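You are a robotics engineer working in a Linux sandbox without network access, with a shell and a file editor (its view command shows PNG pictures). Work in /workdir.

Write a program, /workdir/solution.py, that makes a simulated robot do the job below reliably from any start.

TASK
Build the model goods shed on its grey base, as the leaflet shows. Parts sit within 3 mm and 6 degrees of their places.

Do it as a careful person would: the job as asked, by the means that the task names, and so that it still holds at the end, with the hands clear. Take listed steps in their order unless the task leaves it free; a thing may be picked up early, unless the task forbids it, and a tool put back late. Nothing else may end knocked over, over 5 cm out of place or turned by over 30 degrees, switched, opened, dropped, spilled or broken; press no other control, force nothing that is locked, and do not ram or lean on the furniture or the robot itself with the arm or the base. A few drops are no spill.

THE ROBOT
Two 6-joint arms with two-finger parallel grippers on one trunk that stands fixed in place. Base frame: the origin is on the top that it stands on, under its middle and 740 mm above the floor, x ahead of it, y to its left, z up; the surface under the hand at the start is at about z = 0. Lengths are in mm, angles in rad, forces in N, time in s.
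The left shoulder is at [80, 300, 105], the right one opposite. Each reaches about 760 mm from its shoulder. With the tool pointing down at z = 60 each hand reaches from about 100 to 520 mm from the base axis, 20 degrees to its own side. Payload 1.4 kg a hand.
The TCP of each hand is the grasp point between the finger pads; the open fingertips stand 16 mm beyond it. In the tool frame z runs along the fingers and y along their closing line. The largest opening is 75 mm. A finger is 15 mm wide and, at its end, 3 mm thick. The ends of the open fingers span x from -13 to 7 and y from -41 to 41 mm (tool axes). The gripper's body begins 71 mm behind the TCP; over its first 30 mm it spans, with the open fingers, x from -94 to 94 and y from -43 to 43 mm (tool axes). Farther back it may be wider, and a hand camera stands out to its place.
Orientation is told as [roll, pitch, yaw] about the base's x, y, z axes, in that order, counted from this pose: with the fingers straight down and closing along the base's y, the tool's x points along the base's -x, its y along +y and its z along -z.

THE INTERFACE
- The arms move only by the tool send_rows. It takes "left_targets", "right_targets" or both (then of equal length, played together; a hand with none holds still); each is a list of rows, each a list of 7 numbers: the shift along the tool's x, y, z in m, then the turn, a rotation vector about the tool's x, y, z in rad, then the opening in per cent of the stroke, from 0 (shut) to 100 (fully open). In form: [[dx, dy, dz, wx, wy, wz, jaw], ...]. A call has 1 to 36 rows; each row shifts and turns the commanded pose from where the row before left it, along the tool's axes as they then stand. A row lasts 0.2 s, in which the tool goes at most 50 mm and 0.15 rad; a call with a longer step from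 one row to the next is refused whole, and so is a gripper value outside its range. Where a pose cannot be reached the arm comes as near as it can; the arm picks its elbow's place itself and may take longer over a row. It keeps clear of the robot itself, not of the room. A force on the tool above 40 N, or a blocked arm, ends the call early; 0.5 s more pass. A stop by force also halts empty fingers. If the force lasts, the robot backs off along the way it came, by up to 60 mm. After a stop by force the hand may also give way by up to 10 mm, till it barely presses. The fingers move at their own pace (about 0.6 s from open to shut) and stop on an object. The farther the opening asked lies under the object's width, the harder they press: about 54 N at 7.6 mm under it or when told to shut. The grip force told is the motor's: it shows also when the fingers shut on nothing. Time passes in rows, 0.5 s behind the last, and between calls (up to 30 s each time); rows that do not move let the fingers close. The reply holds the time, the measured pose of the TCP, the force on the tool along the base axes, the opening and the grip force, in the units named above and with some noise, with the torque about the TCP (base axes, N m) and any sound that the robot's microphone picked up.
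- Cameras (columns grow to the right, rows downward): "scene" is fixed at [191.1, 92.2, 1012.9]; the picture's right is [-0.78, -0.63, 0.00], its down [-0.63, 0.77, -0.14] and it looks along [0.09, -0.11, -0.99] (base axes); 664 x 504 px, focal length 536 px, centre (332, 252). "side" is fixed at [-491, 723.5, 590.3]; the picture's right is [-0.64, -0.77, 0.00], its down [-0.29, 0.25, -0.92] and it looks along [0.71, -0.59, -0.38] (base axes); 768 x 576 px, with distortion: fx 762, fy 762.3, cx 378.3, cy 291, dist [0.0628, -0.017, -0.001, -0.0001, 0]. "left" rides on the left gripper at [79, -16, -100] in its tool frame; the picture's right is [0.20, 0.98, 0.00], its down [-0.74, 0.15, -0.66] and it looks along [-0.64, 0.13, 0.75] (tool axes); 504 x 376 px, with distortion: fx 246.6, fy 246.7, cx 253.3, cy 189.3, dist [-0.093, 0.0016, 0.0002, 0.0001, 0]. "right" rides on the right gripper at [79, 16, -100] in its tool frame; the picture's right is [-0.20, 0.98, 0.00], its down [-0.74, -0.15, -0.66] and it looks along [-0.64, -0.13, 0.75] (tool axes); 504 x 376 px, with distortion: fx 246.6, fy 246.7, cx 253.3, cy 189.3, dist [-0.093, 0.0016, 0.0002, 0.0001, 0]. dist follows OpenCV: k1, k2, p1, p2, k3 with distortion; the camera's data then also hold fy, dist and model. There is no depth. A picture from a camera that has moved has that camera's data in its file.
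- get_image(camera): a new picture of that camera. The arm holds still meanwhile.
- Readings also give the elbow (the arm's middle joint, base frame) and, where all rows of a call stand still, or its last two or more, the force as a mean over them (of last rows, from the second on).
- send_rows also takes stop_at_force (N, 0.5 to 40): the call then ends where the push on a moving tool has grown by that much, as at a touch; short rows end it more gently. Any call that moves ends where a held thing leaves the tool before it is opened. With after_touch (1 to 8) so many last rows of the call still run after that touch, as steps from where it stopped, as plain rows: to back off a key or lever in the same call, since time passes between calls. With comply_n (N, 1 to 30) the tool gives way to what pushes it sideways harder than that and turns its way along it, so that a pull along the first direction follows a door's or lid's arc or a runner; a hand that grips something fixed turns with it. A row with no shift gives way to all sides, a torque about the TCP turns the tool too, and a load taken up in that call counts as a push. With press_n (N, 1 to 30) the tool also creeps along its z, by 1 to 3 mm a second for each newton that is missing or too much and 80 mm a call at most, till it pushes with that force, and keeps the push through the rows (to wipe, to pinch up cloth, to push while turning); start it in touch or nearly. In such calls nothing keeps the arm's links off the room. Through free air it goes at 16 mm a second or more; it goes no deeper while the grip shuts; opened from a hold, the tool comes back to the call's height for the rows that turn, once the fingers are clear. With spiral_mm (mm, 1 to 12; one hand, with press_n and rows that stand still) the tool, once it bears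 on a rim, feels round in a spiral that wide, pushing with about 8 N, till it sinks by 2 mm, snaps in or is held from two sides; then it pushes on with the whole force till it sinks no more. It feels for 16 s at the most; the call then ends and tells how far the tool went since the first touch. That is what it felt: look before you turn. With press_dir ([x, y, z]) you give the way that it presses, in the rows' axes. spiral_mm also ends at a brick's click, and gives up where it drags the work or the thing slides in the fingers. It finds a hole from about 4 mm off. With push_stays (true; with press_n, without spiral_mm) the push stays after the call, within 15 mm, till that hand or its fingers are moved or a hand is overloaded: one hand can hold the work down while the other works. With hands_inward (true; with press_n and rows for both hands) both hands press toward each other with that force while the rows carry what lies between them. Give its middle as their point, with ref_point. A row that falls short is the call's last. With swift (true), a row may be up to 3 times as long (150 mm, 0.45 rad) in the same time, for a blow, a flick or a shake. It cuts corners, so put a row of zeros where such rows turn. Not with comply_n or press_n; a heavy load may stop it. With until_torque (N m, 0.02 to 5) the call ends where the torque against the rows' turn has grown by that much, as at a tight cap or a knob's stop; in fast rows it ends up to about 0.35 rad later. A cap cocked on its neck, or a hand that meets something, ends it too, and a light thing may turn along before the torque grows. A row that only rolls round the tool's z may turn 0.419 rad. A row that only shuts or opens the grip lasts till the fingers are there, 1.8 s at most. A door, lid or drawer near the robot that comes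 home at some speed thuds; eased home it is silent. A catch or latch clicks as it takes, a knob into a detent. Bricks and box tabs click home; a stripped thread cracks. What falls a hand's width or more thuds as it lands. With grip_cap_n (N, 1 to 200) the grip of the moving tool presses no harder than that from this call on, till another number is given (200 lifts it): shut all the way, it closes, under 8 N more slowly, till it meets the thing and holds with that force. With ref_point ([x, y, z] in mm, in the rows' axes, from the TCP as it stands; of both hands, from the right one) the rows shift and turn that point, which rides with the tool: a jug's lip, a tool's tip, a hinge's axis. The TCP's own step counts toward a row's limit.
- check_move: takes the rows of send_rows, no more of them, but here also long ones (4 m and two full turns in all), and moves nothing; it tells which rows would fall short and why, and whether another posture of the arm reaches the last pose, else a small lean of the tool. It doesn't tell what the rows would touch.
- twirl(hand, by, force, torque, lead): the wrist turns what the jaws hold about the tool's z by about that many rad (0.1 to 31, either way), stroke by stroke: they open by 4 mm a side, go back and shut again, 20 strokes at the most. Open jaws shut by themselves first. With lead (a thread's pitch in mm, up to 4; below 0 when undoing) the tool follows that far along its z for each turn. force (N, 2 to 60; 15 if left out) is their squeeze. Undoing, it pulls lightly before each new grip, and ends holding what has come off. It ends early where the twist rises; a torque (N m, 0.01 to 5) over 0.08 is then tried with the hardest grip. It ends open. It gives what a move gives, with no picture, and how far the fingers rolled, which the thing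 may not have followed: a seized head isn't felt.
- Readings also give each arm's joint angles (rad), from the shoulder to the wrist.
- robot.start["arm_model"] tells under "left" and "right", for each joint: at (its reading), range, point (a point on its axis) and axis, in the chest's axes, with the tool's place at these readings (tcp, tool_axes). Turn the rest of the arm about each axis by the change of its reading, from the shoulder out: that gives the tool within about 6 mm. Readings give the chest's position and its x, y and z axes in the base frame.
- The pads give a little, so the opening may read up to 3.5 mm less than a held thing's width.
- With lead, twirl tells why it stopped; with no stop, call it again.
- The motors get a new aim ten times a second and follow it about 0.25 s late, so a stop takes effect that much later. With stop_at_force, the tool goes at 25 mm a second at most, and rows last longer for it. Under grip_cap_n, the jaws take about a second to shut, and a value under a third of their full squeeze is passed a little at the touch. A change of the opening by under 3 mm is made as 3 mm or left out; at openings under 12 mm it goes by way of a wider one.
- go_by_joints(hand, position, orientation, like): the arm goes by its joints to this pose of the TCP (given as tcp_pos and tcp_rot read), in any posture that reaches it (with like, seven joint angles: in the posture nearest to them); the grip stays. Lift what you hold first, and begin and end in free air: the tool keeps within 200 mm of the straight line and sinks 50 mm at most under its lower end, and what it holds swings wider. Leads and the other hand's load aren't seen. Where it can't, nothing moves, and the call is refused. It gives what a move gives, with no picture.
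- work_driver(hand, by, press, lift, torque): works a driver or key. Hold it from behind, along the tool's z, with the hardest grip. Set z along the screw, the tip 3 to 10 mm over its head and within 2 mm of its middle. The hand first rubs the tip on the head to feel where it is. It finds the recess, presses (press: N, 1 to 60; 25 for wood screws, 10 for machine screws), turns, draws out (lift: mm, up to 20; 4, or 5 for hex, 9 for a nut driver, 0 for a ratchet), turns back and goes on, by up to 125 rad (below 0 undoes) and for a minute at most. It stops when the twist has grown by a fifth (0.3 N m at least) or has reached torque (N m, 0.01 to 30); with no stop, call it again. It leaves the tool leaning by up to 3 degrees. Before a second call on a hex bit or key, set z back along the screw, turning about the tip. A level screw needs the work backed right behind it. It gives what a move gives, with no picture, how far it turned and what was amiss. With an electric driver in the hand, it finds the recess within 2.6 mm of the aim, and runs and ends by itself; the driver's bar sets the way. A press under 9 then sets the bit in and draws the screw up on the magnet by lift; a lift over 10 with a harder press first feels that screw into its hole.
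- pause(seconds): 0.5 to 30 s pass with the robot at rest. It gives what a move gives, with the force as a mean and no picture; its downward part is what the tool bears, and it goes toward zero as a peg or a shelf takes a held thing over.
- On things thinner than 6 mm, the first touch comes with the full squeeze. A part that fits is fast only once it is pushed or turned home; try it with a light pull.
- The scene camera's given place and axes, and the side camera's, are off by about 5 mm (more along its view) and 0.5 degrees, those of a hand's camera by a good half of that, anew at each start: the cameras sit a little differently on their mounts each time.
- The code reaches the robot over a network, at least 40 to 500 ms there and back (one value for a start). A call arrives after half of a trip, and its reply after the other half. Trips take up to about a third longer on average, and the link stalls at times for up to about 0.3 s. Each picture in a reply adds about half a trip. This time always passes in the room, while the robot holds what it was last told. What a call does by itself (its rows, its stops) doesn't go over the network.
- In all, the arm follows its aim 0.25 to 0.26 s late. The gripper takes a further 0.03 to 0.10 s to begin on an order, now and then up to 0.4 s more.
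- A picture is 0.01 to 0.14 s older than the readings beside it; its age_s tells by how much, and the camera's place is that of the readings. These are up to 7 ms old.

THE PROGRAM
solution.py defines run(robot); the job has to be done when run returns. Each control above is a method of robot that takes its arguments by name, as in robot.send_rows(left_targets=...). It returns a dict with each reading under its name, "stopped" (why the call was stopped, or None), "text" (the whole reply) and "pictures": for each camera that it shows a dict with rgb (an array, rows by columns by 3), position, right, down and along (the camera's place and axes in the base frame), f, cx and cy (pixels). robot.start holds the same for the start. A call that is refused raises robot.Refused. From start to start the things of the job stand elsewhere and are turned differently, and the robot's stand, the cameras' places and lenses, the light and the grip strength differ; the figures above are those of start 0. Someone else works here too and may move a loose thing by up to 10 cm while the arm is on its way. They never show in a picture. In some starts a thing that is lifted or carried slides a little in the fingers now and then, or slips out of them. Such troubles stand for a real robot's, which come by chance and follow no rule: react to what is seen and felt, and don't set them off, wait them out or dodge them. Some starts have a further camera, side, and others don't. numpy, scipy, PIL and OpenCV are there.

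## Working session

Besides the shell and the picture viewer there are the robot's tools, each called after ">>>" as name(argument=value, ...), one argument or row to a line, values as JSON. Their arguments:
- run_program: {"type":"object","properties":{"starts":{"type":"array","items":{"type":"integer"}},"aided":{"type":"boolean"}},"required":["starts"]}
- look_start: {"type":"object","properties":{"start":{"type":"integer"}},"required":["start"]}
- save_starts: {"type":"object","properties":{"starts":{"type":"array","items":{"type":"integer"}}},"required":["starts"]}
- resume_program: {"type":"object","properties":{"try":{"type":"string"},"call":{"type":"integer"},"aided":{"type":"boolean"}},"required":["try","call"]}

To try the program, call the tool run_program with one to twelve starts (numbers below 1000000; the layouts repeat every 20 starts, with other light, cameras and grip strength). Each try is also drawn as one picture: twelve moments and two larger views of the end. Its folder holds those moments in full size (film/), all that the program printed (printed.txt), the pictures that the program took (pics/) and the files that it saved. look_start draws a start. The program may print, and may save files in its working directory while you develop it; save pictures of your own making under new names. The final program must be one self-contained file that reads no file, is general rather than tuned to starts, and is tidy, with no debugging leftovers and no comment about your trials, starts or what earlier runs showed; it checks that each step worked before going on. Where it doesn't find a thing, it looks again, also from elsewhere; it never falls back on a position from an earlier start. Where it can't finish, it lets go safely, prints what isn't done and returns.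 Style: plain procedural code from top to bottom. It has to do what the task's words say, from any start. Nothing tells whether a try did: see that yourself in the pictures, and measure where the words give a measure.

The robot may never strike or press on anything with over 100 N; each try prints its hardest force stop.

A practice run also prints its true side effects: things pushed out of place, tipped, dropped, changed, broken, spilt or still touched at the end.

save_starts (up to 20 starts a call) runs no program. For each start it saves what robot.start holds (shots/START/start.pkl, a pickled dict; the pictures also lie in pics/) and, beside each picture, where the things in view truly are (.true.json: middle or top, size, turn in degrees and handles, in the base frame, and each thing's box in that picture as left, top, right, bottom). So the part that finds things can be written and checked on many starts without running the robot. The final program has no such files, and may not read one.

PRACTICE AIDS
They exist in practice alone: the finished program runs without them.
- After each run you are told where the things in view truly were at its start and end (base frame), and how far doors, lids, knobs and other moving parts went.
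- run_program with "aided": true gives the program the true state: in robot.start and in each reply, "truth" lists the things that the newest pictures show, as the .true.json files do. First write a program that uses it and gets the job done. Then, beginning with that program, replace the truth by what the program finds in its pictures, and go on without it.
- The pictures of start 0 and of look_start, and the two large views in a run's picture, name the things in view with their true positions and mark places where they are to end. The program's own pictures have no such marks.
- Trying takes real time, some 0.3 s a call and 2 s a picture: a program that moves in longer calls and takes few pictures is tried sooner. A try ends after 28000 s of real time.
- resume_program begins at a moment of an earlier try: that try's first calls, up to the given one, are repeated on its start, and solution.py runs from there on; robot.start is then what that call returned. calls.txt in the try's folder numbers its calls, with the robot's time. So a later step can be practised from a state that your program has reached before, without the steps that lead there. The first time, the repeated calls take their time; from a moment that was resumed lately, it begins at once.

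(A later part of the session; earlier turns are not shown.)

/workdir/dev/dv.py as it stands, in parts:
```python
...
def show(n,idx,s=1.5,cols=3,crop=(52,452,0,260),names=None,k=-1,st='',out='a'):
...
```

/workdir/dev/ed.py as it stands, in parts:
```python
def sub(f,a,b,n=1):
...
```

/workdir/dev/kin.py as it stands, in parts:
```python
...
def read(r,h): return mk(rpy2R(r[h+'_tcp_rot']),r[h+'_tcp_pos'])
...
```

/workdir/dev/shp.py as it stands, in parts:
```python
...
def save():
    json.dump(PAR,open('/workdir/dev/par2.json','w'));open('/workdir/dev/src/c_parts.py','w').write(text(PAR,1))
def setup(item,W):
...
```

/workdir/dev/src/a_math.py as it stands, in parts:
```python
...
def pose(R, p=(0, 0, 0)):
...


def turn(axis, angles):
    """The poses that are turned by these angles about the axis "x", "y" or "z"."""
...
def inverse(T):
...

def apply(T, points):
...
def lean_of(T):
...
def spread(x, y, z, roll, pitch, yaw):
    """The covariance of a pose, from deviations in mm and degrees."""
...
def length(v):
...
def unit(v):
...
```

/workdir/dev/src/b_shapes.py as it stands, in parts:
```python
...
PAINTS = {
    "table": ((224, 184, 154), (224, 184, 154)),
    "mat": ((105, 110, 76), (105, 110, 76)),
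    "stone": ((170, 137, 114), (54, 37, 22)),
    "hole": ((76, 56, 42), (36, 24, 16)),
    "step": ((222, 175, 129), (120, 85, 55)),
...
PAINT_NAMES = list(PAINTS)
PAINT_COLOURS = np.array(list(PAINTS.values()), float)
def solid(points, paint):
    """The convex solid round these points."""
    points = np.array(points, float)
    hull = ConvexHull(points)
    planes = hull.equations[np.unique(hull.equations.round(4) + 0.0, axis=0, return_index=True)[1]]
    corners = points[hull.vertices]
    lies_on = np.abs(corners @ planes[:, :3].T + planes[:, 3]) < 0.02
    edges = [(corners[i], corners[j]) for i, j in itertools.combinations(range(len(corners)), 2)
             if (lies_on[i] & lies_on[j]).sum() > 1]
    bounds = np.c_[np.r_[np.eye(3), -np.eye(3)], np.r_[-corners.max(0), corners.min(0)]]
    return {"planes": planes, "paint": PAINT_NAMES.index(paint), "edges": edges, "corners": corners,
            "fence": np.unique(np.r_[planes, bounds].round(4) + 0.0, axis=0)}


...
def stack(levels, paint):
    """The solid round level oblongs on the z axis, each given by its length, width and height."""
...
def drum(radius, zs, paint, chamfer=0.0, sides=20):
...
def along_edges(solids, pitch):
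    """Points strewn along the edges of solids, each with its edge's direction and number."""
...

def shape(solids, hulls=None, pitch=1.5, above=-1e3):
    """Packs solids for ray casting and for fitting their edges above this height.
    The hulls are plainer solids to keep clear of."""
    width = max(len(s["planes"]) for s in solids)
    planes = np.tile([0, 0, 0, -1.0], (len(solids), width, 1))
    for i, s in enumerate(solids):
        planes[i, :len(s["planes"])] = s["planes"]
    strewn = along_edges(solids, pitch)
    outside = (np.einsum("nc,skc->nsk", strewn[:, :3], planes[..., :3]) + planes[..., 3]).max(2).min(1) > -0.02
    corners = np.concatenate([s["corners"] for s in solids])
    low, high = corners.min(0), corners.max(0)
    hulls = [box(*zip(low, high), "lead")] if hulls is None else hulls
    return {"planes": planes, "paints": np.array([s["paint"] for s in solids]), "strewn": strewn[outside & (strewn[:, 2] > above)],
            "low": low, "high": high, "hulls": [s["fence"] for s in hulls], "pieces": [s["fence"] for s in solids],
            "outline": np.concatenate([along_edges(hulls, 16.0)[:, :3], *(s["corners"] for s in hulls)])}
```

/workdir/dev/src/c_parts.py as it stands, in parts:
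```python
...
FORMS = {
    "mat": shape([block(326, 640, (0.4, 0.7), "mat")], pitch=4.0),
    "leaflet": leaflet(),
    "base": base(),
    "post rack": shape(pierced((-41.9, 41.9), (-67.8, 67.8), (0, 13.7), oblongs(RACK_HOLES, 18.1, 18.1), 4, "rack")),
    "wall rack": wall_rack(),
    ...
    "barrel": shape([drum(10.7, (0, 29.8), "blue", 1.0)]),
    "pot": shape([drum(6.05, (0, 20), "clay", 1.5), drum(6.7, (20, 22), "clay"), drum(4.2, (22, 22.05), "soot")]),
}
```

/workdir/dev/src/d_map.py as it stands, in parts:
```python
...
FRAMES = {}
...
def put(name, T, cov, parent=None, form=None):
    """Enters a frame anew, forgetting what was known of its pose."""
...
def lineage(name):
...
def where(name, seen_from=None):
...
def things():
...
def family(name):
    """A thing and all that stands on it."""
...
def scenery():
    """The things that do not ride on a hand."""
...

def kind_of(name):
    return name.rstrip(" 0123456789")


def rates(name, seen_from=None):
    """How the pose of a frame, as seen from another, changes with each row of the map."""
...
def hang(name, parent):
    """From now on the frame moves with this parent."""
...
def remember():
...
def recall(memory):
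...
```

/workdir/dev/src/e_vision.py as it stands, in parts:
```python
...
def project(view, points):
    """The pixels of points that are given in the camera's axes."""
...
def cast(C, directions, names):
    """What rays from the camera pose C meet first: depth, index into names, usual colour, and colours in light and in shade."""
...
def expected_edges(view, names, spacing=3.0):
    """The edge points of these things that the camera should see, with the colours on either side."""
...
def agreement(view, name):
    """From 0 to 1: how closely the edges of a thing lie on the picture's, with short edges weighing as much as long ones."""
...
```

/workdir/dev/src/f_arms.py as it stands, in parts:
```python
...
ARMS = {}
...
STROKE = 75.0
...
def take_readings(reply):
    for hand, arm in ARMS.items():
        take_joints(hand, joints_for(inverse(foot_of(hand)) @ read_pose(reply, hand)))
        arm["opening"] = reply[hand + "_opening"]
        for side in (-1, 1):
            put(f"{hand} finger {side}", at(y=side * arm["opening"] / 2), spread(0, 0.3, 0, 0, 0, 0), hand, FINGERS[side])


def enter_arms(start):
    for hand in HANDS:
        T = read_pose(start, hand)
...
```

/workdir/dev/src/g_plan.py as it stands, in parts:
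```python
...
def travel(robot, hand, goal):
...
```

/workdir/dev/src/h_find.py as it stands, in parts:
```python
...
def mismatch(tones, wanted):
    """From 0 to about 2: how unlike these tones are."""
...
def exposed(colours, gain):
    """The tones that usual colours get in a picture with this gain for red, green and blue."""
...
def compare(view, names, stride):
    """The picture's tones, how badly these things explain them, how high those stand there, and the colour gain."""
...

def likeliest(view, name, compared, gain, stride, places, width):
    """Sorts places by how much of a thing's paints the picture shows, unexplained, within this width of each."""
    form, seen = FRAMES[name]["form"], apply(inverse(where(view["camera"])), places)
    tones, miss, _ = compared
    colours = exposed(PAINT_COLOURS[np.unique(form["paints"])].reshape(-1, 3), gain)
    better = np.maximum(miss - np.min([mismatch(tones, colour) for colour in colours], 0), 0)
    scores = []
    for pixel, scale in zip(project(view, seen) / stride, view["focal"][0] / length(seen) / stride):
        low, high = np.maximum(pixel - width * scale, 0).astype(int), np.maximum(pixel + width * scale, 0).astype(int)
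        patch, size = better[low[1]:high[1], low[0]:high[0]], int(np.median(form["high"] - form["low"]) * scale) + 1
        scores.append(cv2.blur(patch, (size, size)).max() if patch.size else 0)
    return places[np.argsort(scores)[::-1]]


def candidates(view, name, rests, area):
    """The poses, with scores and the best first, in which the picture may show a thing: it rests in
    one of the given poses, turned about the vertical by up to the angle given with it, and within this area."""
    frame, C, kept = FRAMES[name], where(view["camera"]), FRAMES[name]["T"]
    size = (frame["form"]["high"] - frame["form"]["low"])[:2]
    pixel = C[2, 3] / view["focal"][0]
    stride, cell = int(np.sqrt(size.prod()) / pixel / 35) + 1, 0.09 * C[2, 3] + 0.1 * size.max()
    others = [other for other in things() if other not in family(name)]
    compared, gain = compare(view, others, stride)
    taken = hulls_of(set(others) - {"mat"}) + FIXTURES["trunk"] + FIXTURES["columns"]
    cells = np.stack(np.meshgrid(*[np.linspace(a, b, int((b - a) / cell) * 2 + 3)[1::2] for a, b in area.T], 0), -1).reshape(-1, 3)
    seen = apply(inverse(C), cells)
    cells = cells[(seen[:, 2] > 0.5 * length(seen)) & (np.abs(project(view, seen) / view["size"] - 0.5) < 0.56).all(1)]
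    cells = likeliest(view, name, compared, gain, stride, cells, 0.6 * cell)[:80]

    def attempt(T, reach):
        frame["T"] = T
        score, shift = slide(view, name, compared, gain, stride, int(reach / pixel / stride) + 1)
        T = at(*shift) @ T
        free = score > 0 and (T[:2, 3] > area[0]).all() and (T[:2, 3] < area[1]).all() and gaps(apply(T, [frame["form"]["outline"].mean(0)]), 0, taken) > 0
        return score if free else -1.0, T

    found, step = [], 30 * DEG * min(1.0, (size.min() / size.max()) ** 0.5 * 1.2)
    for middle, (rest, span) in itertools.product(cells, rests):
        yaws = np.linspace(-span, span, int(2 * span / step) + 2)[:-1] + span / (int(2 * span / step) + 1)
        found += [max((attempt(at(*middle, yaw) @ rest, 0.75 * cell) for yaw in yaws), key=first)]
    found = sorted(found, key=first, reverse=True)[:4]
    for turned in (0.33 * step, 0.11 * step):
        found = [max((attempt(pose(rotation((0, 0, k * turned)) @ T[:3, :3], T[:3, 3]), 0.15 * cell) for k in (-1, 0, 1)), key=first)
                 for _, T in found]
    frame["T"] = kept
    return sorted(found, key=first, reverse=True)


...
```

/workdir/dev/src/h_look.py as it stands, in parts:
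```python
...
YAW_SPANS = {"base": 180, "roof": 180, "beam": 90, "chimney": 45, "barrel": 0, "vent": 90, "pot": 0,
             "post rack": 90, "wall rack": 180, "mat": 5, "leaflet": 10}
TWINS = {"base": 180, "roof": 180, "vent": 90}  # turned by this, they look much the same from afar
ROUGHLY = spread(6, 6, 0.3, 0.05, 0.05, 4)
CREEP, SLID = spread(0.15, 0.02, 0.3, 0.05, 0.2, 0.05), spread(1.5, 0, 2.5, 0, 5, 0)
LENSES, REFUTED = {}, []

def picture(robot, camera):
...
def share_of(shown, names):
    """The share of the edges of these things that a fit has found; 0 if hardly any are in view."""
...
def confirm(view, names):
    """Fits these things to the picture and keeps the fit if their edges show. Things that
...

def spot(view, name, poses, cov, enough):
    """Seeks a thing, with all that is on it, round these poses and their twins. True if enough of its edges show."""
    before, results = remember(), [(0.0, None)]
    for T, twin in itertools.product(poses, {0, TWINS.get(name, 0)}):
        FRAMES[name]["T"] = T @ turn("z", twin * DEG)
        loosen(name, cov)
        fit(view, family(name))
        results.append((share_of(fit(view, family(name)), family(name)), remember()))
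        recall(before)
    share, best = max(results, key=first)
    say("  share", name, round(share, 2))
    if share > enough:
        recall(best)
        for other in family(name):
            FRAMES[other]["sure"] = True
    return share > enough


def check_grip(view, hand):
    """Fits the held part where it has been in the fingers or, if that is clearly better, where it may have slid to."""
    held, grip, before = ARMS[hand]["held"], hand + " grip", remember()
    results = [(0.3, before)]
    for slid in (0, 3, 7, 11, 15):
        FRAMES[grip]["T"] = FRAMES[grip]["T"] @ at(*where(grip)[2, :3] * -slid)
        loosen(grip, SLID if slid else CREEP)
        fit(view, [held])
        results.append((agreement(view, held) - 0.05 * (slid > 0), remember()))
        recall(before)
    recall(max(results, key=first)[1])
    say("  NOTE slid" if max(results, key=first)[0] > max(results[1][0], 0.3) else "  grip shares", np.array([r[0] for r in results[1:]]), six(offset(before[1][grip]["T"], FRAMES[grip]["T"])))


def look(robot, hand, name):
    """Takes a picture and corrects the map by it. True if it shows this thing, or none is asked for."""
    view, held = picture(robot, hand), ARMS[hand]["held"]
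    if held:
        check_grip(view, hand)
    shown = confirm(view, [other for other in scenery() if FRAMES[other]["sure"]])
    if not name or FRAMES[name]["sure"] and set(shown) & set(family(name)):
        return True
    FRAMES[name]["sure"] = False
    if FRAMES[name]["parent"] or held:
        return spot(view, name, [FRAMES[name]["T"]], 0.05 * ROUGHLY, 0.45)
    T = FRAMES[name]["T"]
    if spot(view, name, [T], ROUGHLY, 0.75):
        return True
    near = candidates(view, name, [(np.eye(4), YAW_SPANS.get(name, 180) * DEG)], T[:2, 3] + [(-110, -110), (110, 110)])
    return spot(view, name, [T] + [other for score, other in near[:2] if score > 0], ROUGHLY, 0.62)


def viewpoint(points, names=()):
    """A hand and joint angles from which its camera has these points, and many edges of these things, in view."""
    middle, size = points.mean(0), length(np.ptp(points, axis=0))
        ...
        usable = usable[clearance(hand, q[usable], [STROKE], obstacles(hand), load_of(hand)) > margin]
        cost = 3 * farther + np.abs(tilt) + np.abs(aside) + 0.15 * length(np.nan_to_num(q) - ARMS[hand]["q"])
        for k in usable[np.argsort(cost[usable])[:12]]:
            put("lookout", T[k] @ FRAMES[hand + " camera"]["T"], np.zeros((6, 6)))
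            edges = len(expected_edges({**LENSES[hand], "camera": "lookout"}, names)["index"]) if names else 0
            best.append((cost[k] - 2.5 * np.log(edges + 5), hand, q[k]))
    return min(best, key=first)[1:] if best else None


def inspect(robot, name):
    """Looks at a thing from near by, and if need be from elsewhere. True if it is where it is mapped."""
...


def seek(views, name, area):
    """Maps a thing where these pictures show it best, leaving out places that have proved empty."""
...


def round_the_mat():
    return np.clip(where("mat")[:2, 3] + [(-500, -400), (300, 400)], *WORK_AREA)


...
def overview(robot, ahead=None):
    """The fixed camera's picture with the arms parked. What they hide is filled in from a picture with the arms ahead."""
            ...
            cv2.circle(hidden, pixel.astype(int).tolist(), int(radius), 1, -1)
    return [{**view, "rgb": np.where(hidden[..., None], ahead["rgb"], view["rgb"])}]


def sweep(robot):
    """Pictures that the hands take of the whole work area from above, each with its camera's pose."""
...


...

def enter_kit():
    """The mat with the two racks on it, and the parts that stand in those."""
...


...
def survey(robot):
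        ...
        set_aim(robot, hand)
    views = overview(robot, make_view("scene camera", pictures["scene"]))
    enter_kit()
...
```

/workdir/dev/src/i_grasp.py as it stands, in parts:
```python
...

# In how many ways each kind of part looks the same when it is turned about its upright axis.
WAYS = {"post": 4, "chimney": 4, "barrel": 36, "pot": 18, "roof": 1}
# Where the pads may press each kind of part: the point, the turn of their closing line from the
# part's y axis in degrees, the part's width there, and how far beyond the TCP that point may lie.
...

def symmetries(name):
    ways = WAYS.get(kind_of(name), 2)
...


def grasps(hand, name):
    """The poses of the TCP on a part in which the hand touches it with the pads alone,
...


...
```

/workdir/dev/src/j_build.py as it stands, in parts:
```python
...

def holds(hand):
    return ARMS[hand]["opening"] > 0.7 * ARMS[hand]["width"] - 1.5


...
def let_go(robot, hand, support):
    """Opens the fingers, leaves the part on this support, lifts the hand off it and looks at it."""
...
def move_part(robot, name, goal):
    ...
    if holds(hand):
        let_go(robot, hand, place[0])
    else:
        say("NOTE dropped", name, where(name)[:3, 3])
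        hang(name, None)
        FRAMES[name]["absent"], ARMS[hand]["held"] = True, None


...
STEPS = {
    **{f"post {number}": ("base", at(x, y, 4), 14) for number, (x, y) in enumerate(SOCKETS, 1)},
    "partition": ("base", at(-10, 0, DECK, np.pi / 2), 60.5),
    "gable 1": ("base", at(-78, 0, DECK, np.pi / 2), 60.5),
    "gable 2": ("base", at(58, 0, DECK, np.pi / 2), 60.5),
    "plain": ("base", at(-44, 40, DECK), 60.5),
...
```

View /workdir/v/a.png

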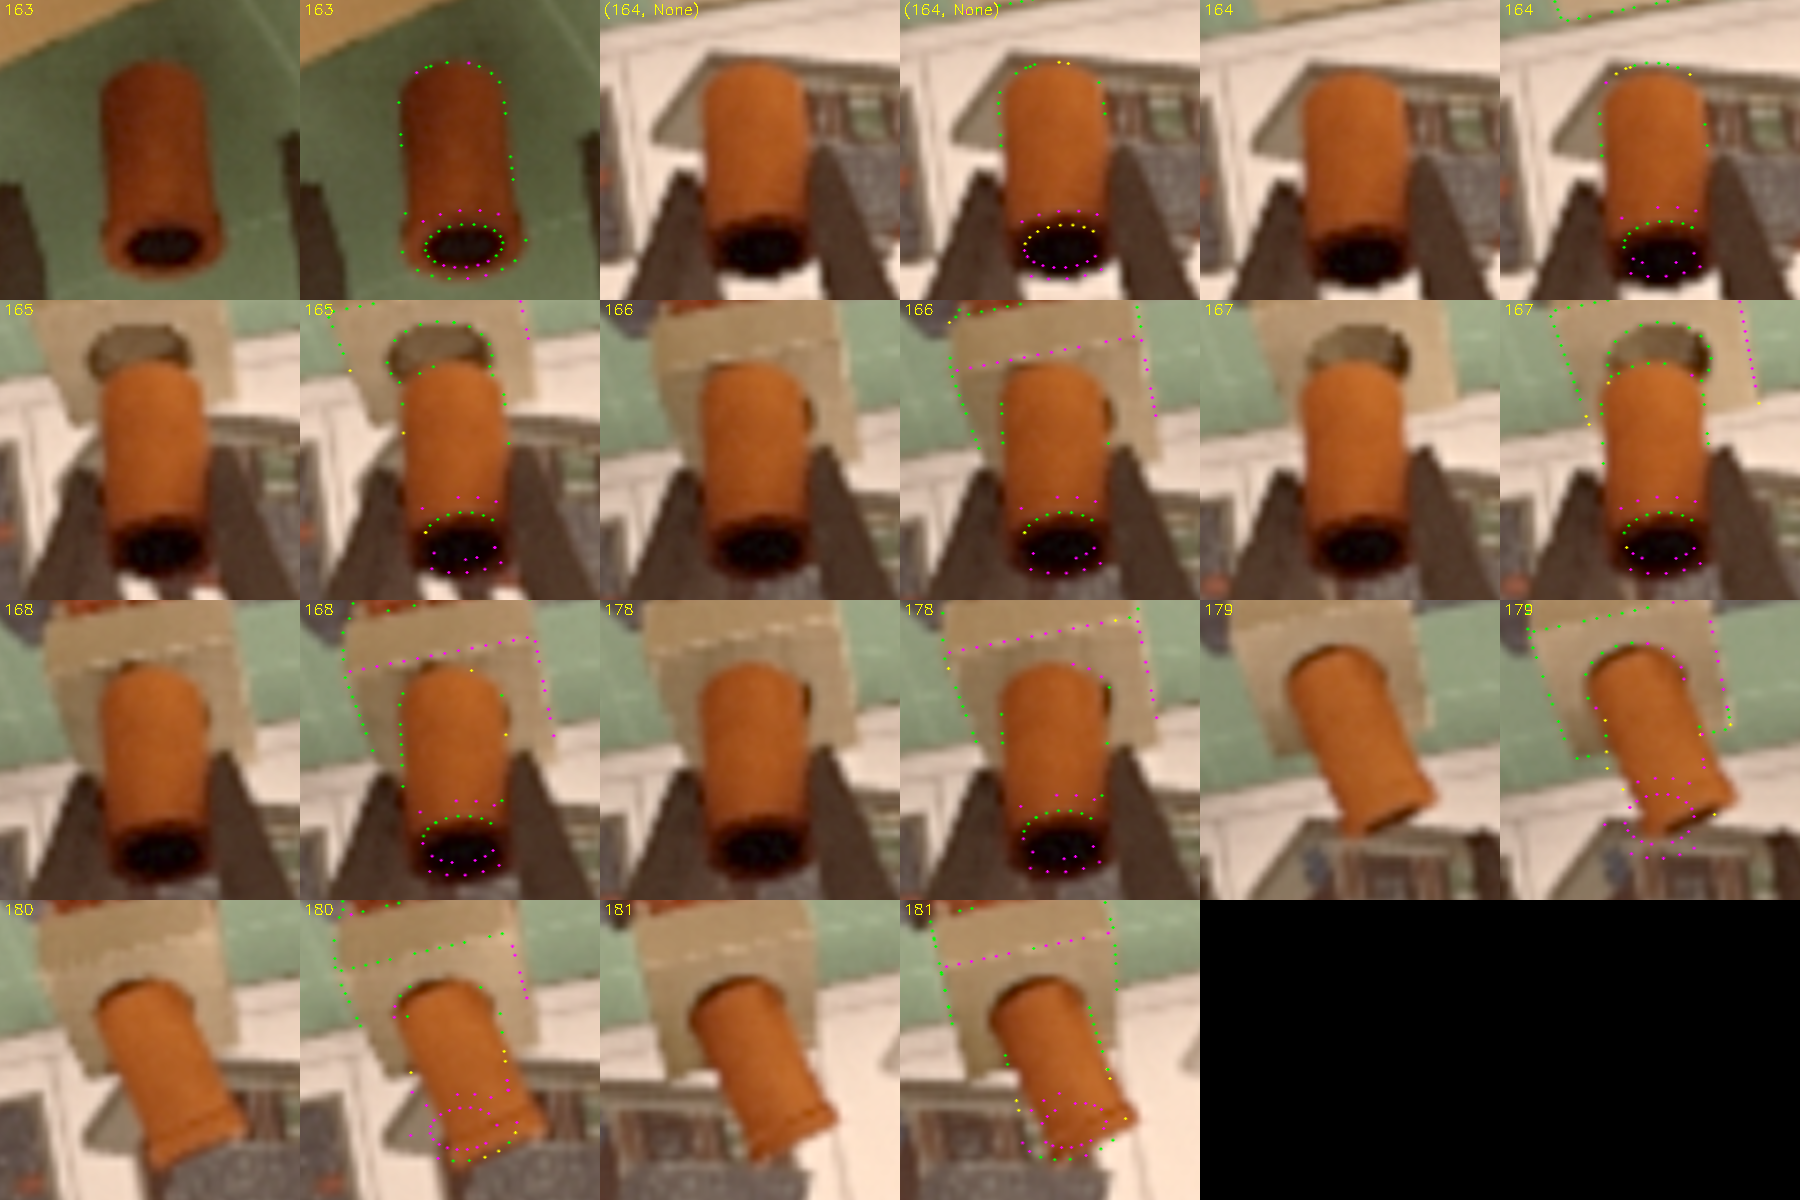

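```bash
cd /workdir/dev; mkdir -p old/src25; cp src/*.py old/src25/; python - <<'E'
from ed import sub
# ---- shapes: skin
sub('b_shapes.py','''    return {"planes": planes, "paint": PAINT_NAMES.index(paint), "edges": edges, "corners": corners,
''','''    faces = np.c_[points[hull.simplices].reshape(-1, 9), hull.equations[:, :3], np.full(len(hull.simplices), PAINT_NAMES.index(paint))]
    return {"planes": planes, "paint": PAINT_NAMES.index(paint), "edges": edges, "corners": corners, "faces": faces,
''')
sub('b_shapes.py','''def shape(solids, hulls=None''','''def over_faces(solids, count=1500):
    """Points strewn evenly over the faces of solids, each with its face's normal and paint."""
    faces = np.concatenate([s["faces"] for s in solids])
    areas = length(np.cross(faces[:, 3:6] - faces[:, :3], faces[:, 6:9] - faces[:, :3]))
    faces = RANDOM.choice(faces, count, p=areas / areas.sum())
    return np.c_[np.einsum("nk,nkc->nc", RANDOM.dirichlet((1, 1, 1), count), faces[:, :9].reshape(-1, 3, 3)), faces[:, 9:]]


def shape(solids, hulls=None''')
sub('b_shapes.py','''    strewn = along_edges(solids, pitch)
    outside = (np.einsum("nc,skc->nsk", strewn[:, :3], planes[..., :3]) + planes[..., 3]).max(2).min(1) > -0.02
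''','''
    def outside(points):
        return (np.einsum("nc,skc->nsk", points, planes[..., :3]) + planes[..., 3]).max(2).min(1) > -0.02

    strewn, skin = along_edges(solids, pitch), over_faces(solids)
    strewn, skin = strewn[outside(strewn[:, :3]) & (strewn[:, 2] > above)], skin[outside(skin[:, :3] + 0.04 * skin[:, 3:6])]
''')
sub('b_shapes.py','''"strewn": strewn[outside & (strewn[:, 2] > above)],''','''"strewn": strewn, "skin": skin,''')
sub('c_parts.py','''drum(4.2, (22, 22.05), "soot")]),''','''{**drum(4.2, (22, 22.05), "soot"), "edges": []}]),''')
# ---- symmetries move to the kit
s=open('src/i_grasp.py').read()
a=s.index('# In how many ways');b=s.index('# Where the pads may press');c=s.index('def symmetries');d=s.index('def grasps')
open('src/i_grasp.py','w').write(s[:a]+s[b:c]+s[d:])
open('src/c_parts.py','a').write('''# In how many ways each kind of thing looks the same when it is turned about its upright axis, if not in two.
WAYS = {"post": 4, "chimney": 4, "barrel": 36, "pot": 18, "roof": 1, "base": 1, "wall rack": 1}


def kind_of(name):
    return name.rstrip(" 0123456789")


def symmetries(name):
    ways = WAYS.get(kind_of(name), 2)
    return turn("z", np.arange(ways) * 2 * np.pi / ways)
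''')
sub('d_map.py','''def kind_of(name):
    return name.rstrip(" 0123456789")


''','')
# ---- losing a part
sub('f_arms.py','''        arm["opening"] = reply[hand + "_opening"]
''','''        arm["opening"] = reply[hand + "_opening"]
        if arm["held"] and arm["opening"] < 0.7 * arm["width"] - 1.5:
            say("NOTE dropped", arm["held"], where(arm["held"])[:3, 3], reply["stopped"])
            hang(arm["held"], None)
            FRAMES[arm["held"]].update(absent=True, sure=False)
            arm["held"] = None
''')
sub('j_build.py','''def holds(hand):
    return ARMS[hand]["opening"] > 0.7 * ARMS[hand]["width"] - 1.5
''','''def holds(hand):
    return ARMS[hand]["held"] is not None
''')
sub('j_build.py','''        let_go(robot, hand, place[0])
    else:
        say("NOTE dropped", name, where(name)[:3, 3])
        hang(name, None)
        FRAMES[name]["absent"], ARMS[hand]["held"] = True, None
''','''        let_go(robot, hand, place[0])
''')
# ---- finder
s=open('src/h_find.py').read()
a=s.index('def likeliest');b=s.index('def candidates')
s=s[:a]+s[b:]
s=s.replace('''    cells = likeliest(view, name, compared, gain, stride, cells, 0.6 * cell)[:80]
''','')
open('src/h_find.py','w').write(s)
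open('src/h_lost.py','w').write('''

# ---------------------------------------------------------------- finding a thing that has been moved or has fallen

CUBE_TURNS = pose(Rotation.create_group("O").as_matrix())
GRID = 2.0


def clue(view, name):
    """Adds to a picture how much better than the map each paint of a missing thing explains each spot of it."""
    stride = 1 if view["camera"] == "scene camera" else 2
    (tones, miss, height), gain = compare(view, [other for other in things() if name not in lineage(other)], stride)
    miss, better = cv2.erode(miss, np.ones((3, 3))), np.zeros((len(PAINTS), *miss.shape), np.float32)
    for paint in np.unique(skin_of(name)[:, 6]).astype(int):
        better[paint, 1:-1, 1:-1] = (miss - mismatch(tones, exposed(PAINT_COLOURS[paint, :, None, None], gain)).min(0))[1:-1, 1:-1]
    return {**view, "pose": where(view["camera"]), "stride": stride, "better": better, "height": height}


def skin_of(name):
    """Points on a thing and all that is on it, in its own axes, with their normals and paints."""
    skins = [(where(other, name), frame["form"]["skin"]) for other, frame in FRAMES.items() if frame["form"] and name in lineage(other)]
    return np.concatenate([np.c_[apply(T, skin[:, :3]), skin[:, 3:6] @ T[:3, :3].T, skin[:, 6]] for T, skin in skins])


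def support_for(view, points, paints):
    """How strongly a clue speaks for these paints at these points; 0 where they are hidden."""
    pixels = (project(view, apply(inverse(view["pose"]), points)) + 0.5) / view["stride"]
    columns, rows = np.moveaxis(np.clip(pixels, 0, np.array(view["height"].shape[::-1]) - 1).astype(int), -1, 0)
    return view["better"][paints, rows, columns] * (view["height"][rows, columns] < points[..., 2] + 3)


def relief(name, area):
    """The points of a grid over this area, at the height of what stands there besides this thing."""
    grid = np.stack(np.meshgrid(*[np.arange(low, high, GRID) for low, high in area.T], indexing="ij"), -1)
    directions = np.c_[grid.reshape(-1, 2) / 1e5, np.full(grid.size // 2, -1.0)]
    depth = cast(at(z=1e5), directions, [other for other in scenery() if name not in lineage(other)])[0]
    return np.dstack([grid, cv2.erode((1e5 - depth).reshape(grid.shape[:2]), np.ones((3, 3)))])


def resting_poses(clues, name, area, last):
    """The few poses, with scores and the best first, in which a thing lies in this area so that it explains
    the clues. It is likelier to be near the place where it was last."""
    ground, skin = relief(name, area), RANDOM.permutation(skin_of(name))[:300]
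    middle, size = skin[:, :3].mean(0), length(np.ptp(skin[:, :3], axis=0))
    leaning = np.array([1.0, 1.0, 0.0]) * (name in STEPS)
    turns = CUBE_TURNS[(CUBE_TURNS[:, 2, 2] > 0.5) | (name in STEPS)]

    def nearness(points):
        return 1 / (1 + (length(points[..., :2] - last[:2]) / 250) ** 2)

    def lay(poses, count):
        """Lets poses of the thing's middle down onto the ground, and scores them by so many points."""
        points = apply(poses, skin[:count, :3] - middle)
        cells = np.clip((points[..., :2] - area[0]) / GRID + 0.5, 0, np.array(ground.shape[:2]) - 1).astype(int)
        lift = (ground[cells[..., 0], cells[..., 1], 2] - points[..., 2]).max(-1)
        points[..., 2] += lift[..., None]
        poses[..., 2, 3] += lift
        normals, total = skin[:count, 3:6] @ np.swapaxes(poses[..., :3, :3], -1, -2), 0
        for view in clues:
            facing = np.maximum((normals * unit(view["pose"][:3, 3] - points)).sum(-1), 0)
            total += 4 * (facing * support_for(view, points, skin[:count, 6].astype(int))).mean(-1)
        return total * nearness(poses[..., :3, 3])

    def shaken(poses, shift, angle):
        sizes = RANDOM.random((len(poses), 1)) * (RANDOM.random((len(poses), 5)) < 0.6)
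        turned = Rotation.from_rotvec(RANDOM.normal(0, angle, (len(poses), 3)) * sizes[:, 2:] * (leaning + (0, 0, 1))).as_matrix()
        return pose(turned @ poses[:, :3, :3], poses[:, :3, 3] + np.c_[RANDOM.normal(0, shift, (len(poses), 2)) * sizes[:, :2], 0 * sizes[:, 0]])

    def climb(poses, widths, count):
        for width in widths:
            tries = shaken(np.repeat(poses, 24, axis=0), width * size / 8, width * 0.5).reshape(-1, 24, 4, 4)
            tries[:, 0] = poses
            scores = lay(tries, count)
            poses = tries[np.arange(len(tries)), scores.argmax(1)]
        order = np.argsort(-scores.max(1))
        return poses[order], scores.max(1)[order]

    spots = (ground + (0, 0, 5)).reshape(-1, 3)
    heat = sum(support_for(view, spots, np.unique(skin[:, 6:], axis=0).astype(int)).max(0) for view in clues)
    heat = (cv2.GaussianBlur(np.maximum(heat, 1e-3).reshape(ground.shape[:2]), (0, 0), size / 8 / GRID).ravel() * nearness(spots)) ** 4
    spots = RANDOM.choice(spots, 8000, p=heat / heat.sum())
    poses = shaken(at(*spots.T, RANDOM.uniform(-np.pi, np.pi, len(spots))) @ RANDOM.choice(turns, len(spots)), size / 8, 0.4)
    poses, _ = climb(poses[np.argsort(-lay(poses, 80))[:60]], (1, 1, 1, 0.7, 0.7, 0.5, 0.5), 120)
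    poses, scores = climb(np.concatenate([poses[:8], poses[0] @ turns]), (0.7, 0.7, 0.5, 0.5, 0.35, 0.35, 0.2, 0.2, 0.1, 0.1), 300)
    found = []
    for score, T in zip(scores, poses @ at(*-middle)):
        if all(np.trace((inverse(other) @ T @ symmetries(name)).T).max() < 3.5 for _, other in found):
            found.append((score, T))
    return found[:4]
''')
s=open('src/h_look.py').read()
a=s.index('def look(robot');b=s.index('def viewpoint')
s=s[:a]+'''def look(robot, hand, name=None, may_hide=False):
    """Takes a picture and corrects the map by it. True unless it fails to show this thing where it is mapped."""
    view, held = picture(robot, hand), ARMS[hand]["held"]
    if held:
        check_grip(view, hand)
    shown = confirm(view, [other for other in scenery() if FRAMES[other]["sure"]])
    if not name or FRAMES[name]["sure"] and set(shown) & set(family(name)):
        return True
    if may_hide and len(expected_edges(view, family(name))["index"]) < 40:
        return True
    FRAMES[name]["sure"] = False
    if FRAMES[name]["parent"] or held or lean_of(where(name)) > 4 * DEG:
        return spot(view, name, 0.05 * ROUGHLY if FRAMES[name]["parent"] or held else 0.2 * TUMBLED, 0.45)
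    return spot(view, name, ROUGHLY, 0.65)


'''+s[b:]
s=s.replace('''def spot(view, name, poses, cov, enough):
    """Seeks a thing, with all that is on it, round these poses and their twins. True if enough of its edges show."""
    before, results = remember(), [(0.0, None)]
    for T, twin in itertools.product(poses, {0, TWINS.get(name, 0)}):
        FRAMES[name]["T"] = T @ turn("z", twin * DEG)
''','''def spot(view, name, cov, enough):
    """Seeks a thing, with all that is on it, round its mapped pose and that of its twin. True if enough of its edges show."""
    before, results = remember(), []
    for twin in {0, TWINS.get(name, 0)}:
        FRAMES[name]["T"] = FRAMES[name]["T"] @ turn("z", twin * DEG)
''')
s=s.replace('''ROUGHLY = spread(6, 6, 0.3, 0.05, 0.05, 4)''','''ROUGHLY, TUMBLED = spread(6, 6, 0.3, 0.05, 0.05, 4), spread(2.5, 2.5, 2.5, 5, 5, 5)''')
s=s.replace('LENSES, REFUTED = {}, []','LENSES = {}')
s=s.replace('''        results.append((agreement(view, held) - 0.05 * (slid > 0), remember()))
''','''        results.append((agreement(view, held) - (slid > 0 and max(0.05, 0.22 * (1 - results[1][0]))), remember()))
''')
s=s.replace('''def viewpoint(points, names=()):
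    """A hand and joint angles from which its camera has these points, and many edges of these things, in view."""''','''def viewpoint(points, names, earlier):
    """A hand and joint angles from which its camera has these points, and many edges of these things,
    in view, from another side than in these earlier camera poses."""''')
s=s.replace('''- ARMS[hand]["q"])
        for k in usable''','''- ARMS[hand]["q"])
        for C in earlier:
            sides = unit((T @ FRAMES[hand + " camera"]["T"])[:, :3, 3] - middle)
            cost += 3 * np.exp(-np.square(length(sides - unit(C[:3, 3] - middle)) / 0.7))
        for k in usable''')
a=s.index('def inspect(');b=s.index('def round_the_mat')
s=s[:a]+'''def face(robot, name, earlier, margin=0.0):
    """Brings a hand's camera before a thing, with this margin round it. Returns the hand, or None."""
    points = apply(where(name), FRAMES[name]["form"]["outline"])
    chosen = viewpoint(np.concatenate([points - (margin, margin, 0), points + (margin, margin, 0)]), family(name), earlier)
    if chosen:
        ARMS[chosen[0]]["jaw"] = STROKE
    return chosen[0] if chosen and travel(robot, *chosen) else None


def inspect(robot, name):
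    """Looks at a thing from near by, and if need be from elsewhere. True if it is where it is mapped."""
    earlier = []
    for _ in range(2):
        hand = face(robot, name, earlier)
        if hand and look(robot, hand, name):
            return True
        earlier += [where(hand + " camera")] if hand else []
    return False


def seek(view, name, area):
    """Maps an upright thing where the fixed camera's picture shows it best, if it does."""
    put(name, at(*area.mean(0)), ROUGHLY, None, FORMS[kind_of(name)])
    score, T = candidates(view, name, YAW_SPANS[name] * DEG, area)[0]
    FRAMES[name].update({"T": T} if score > 0 else {"absent": True})
    return score > 0


'''+s[b:]
s=s.replace('''    return [{**view, "rgb": np.where(hidden[..., None], ahead["rgb"], view["rgb"])}]''','''    return {**view, "rgb": np.where(hidden[..., None], ahead["rgb"], view["rgb"])}''')
a=s.index('def sweep(');b=s.index('def enter_kit')
s=s[:a]+'''def judge(views, name, poses):
    """Fits a thing to these pictures from each of these poses and keeps the best fit, if it shows well in two of them."""
    before, results = remember(), [(0.0, None)]
    for T in poses:
        put(name, T, TUMBLED if name in STEPS else ROUGHLY)
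        shares = [share_of(fit(view, family(name)), family(name)) for view in 2 * views][len(views):]
        say("  judged", T[:3, 3], T[:3, 2], np.array(shares), np.array([agreement(view, name) for view in views]))
        if sorted(shares)[-2] > 0.55:
            results.append((sum(agreement(view, name) for view in views), remember()))
        recall(before)
    if len(results) > 1:
        recall(max(results, key=first)[1])
        FRAMES[name]["sure"] = True
    return len(results) > 1


def locate(robot, name):
    """Makes sure where a thing is. If it is not where it is mapped, looks again and again, from
    other sides, at the place where the pictures so far make it likeliest to be."""
    if not FRAMES[name]["absent"] and inspect(robot, name):
        return True
    last, area, views = where(name), round_the_mat(), []
    put(name, last, TUMBLED)
    FRAMES[name]["absent"] = True
    clues = [clue(overview(robot), name)]
    for count in range(9):
        found = resting_poses(clues, name, area, last[:3, 3])
        say("  found", name, [(round(float(score), 2), T[:3, 3].round(), T[:3, 2]) for score, T in found])
        FRAMES[name].update(T=found[0][1], absent=False)
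        if len(views) > 1 and judge(views[-3:], name, [T for score, T in found if score > 0.6 * found[0][0]] + [last]):
            return True
        if found[0][0] < 0.15:
            FRAMES[name]["T"] = at(*np.clip(last[:2, 3] + RANDOM.normal(0, 25 * count, 2), *area))
        hand = face(robot, name, [view["pose"] for view in clues[1:]], 0 if views and found[0][0] > 0.5 else 50)
        FRAMES[name]["absent"] = True
        if hand:
            view = picture(robot, hand)
            confirm(view, [other for other in scenery() if FRAMES[other]["sure"]])
            clues.append(clue(view, name))
            views.append({**view, "camera": f"lookout {len(views) % 3}"})
            put(views[-1]["camera"], np.eye(4), np.zeros((6, 6)), view["camera"])
            hang(views[-1]["camera"], None)
    return False


'''+s[b:]
s=s.replace('''    views = overview(robot, make_view''','''    view = overview(robot, make_view''').replace('seek(views,','seek(view,')
open('src/h_look.py','w').write(s)
s=open('src/h_find.py').read()
s=s.replace('''def candidates(view, name, rests, area):
    """The poses, with scores and the best first, in which the picture may show a thing: it rests in
    one of the given poses, turned about the vertical by up to the angle given with it, and within this area."""''','''def candidates(view, name, span, area):
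    """The poses, with scores and the best first, in which the picture may show a thing that stands
    upright within this area, turned by up to this angle either way."""''')
s=s.replace('''    for middle, (rest, span) in itertools.product(cells, rests):
        yaws = np.linspace(-span, span, int(2 * span / step) + 2)[:-1] + span / (int(2 * span / step) + 1)
        found += [max((attempt(at(*middle, yaw) @ rest, 0.75 * cell) for yaw in yaws), key=first)]
    found = sorted(found, key=first, reverse=True)[:4]''','''    found = sorted(found, key=first, reverse=True)[:4]''')
s=s.replace('''    found, step = [], 30 * DEG * min(1.0, (size.min() / size.max()) ** 0.5 * 1.2)
''','''    step = 30 * DEG * min(1.0, (size.min() / size.max()) ** 0.5 * 1.2)
    yaws = np.linspace(-span, span, 2 * int(2 * span / step) + 3)[1::2]
    found = [max((attempt(at(*middle, yaw), 0.75 * cell) for yaw in yaws), key=first) for middle in cells]
''')
open('src/h_find.py','w').write(s)
E
mv src/h_lost.py src/h_gone.py; ls src; grep -n "look(" src/j_build.py
```

```text
a_math.py
b_shapes.py
c_parts.py
d_map.py
e_vision.py
f_arms.py
g_plan.py
h_find.py
h_gone.py
h_look.py
i_grasp.py
j_build.py
k_run.py
41:        if not look(robot, hand, name if height else None):
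50:    if not (travel(robot, hand, joints_at(hand, at(z=lift) @ where(name) @ grasp)) and look(robot, hand, name)
87:        seen = holds(hand) and look(robot, hand, support)
135:    look(robot, hand, name)
```

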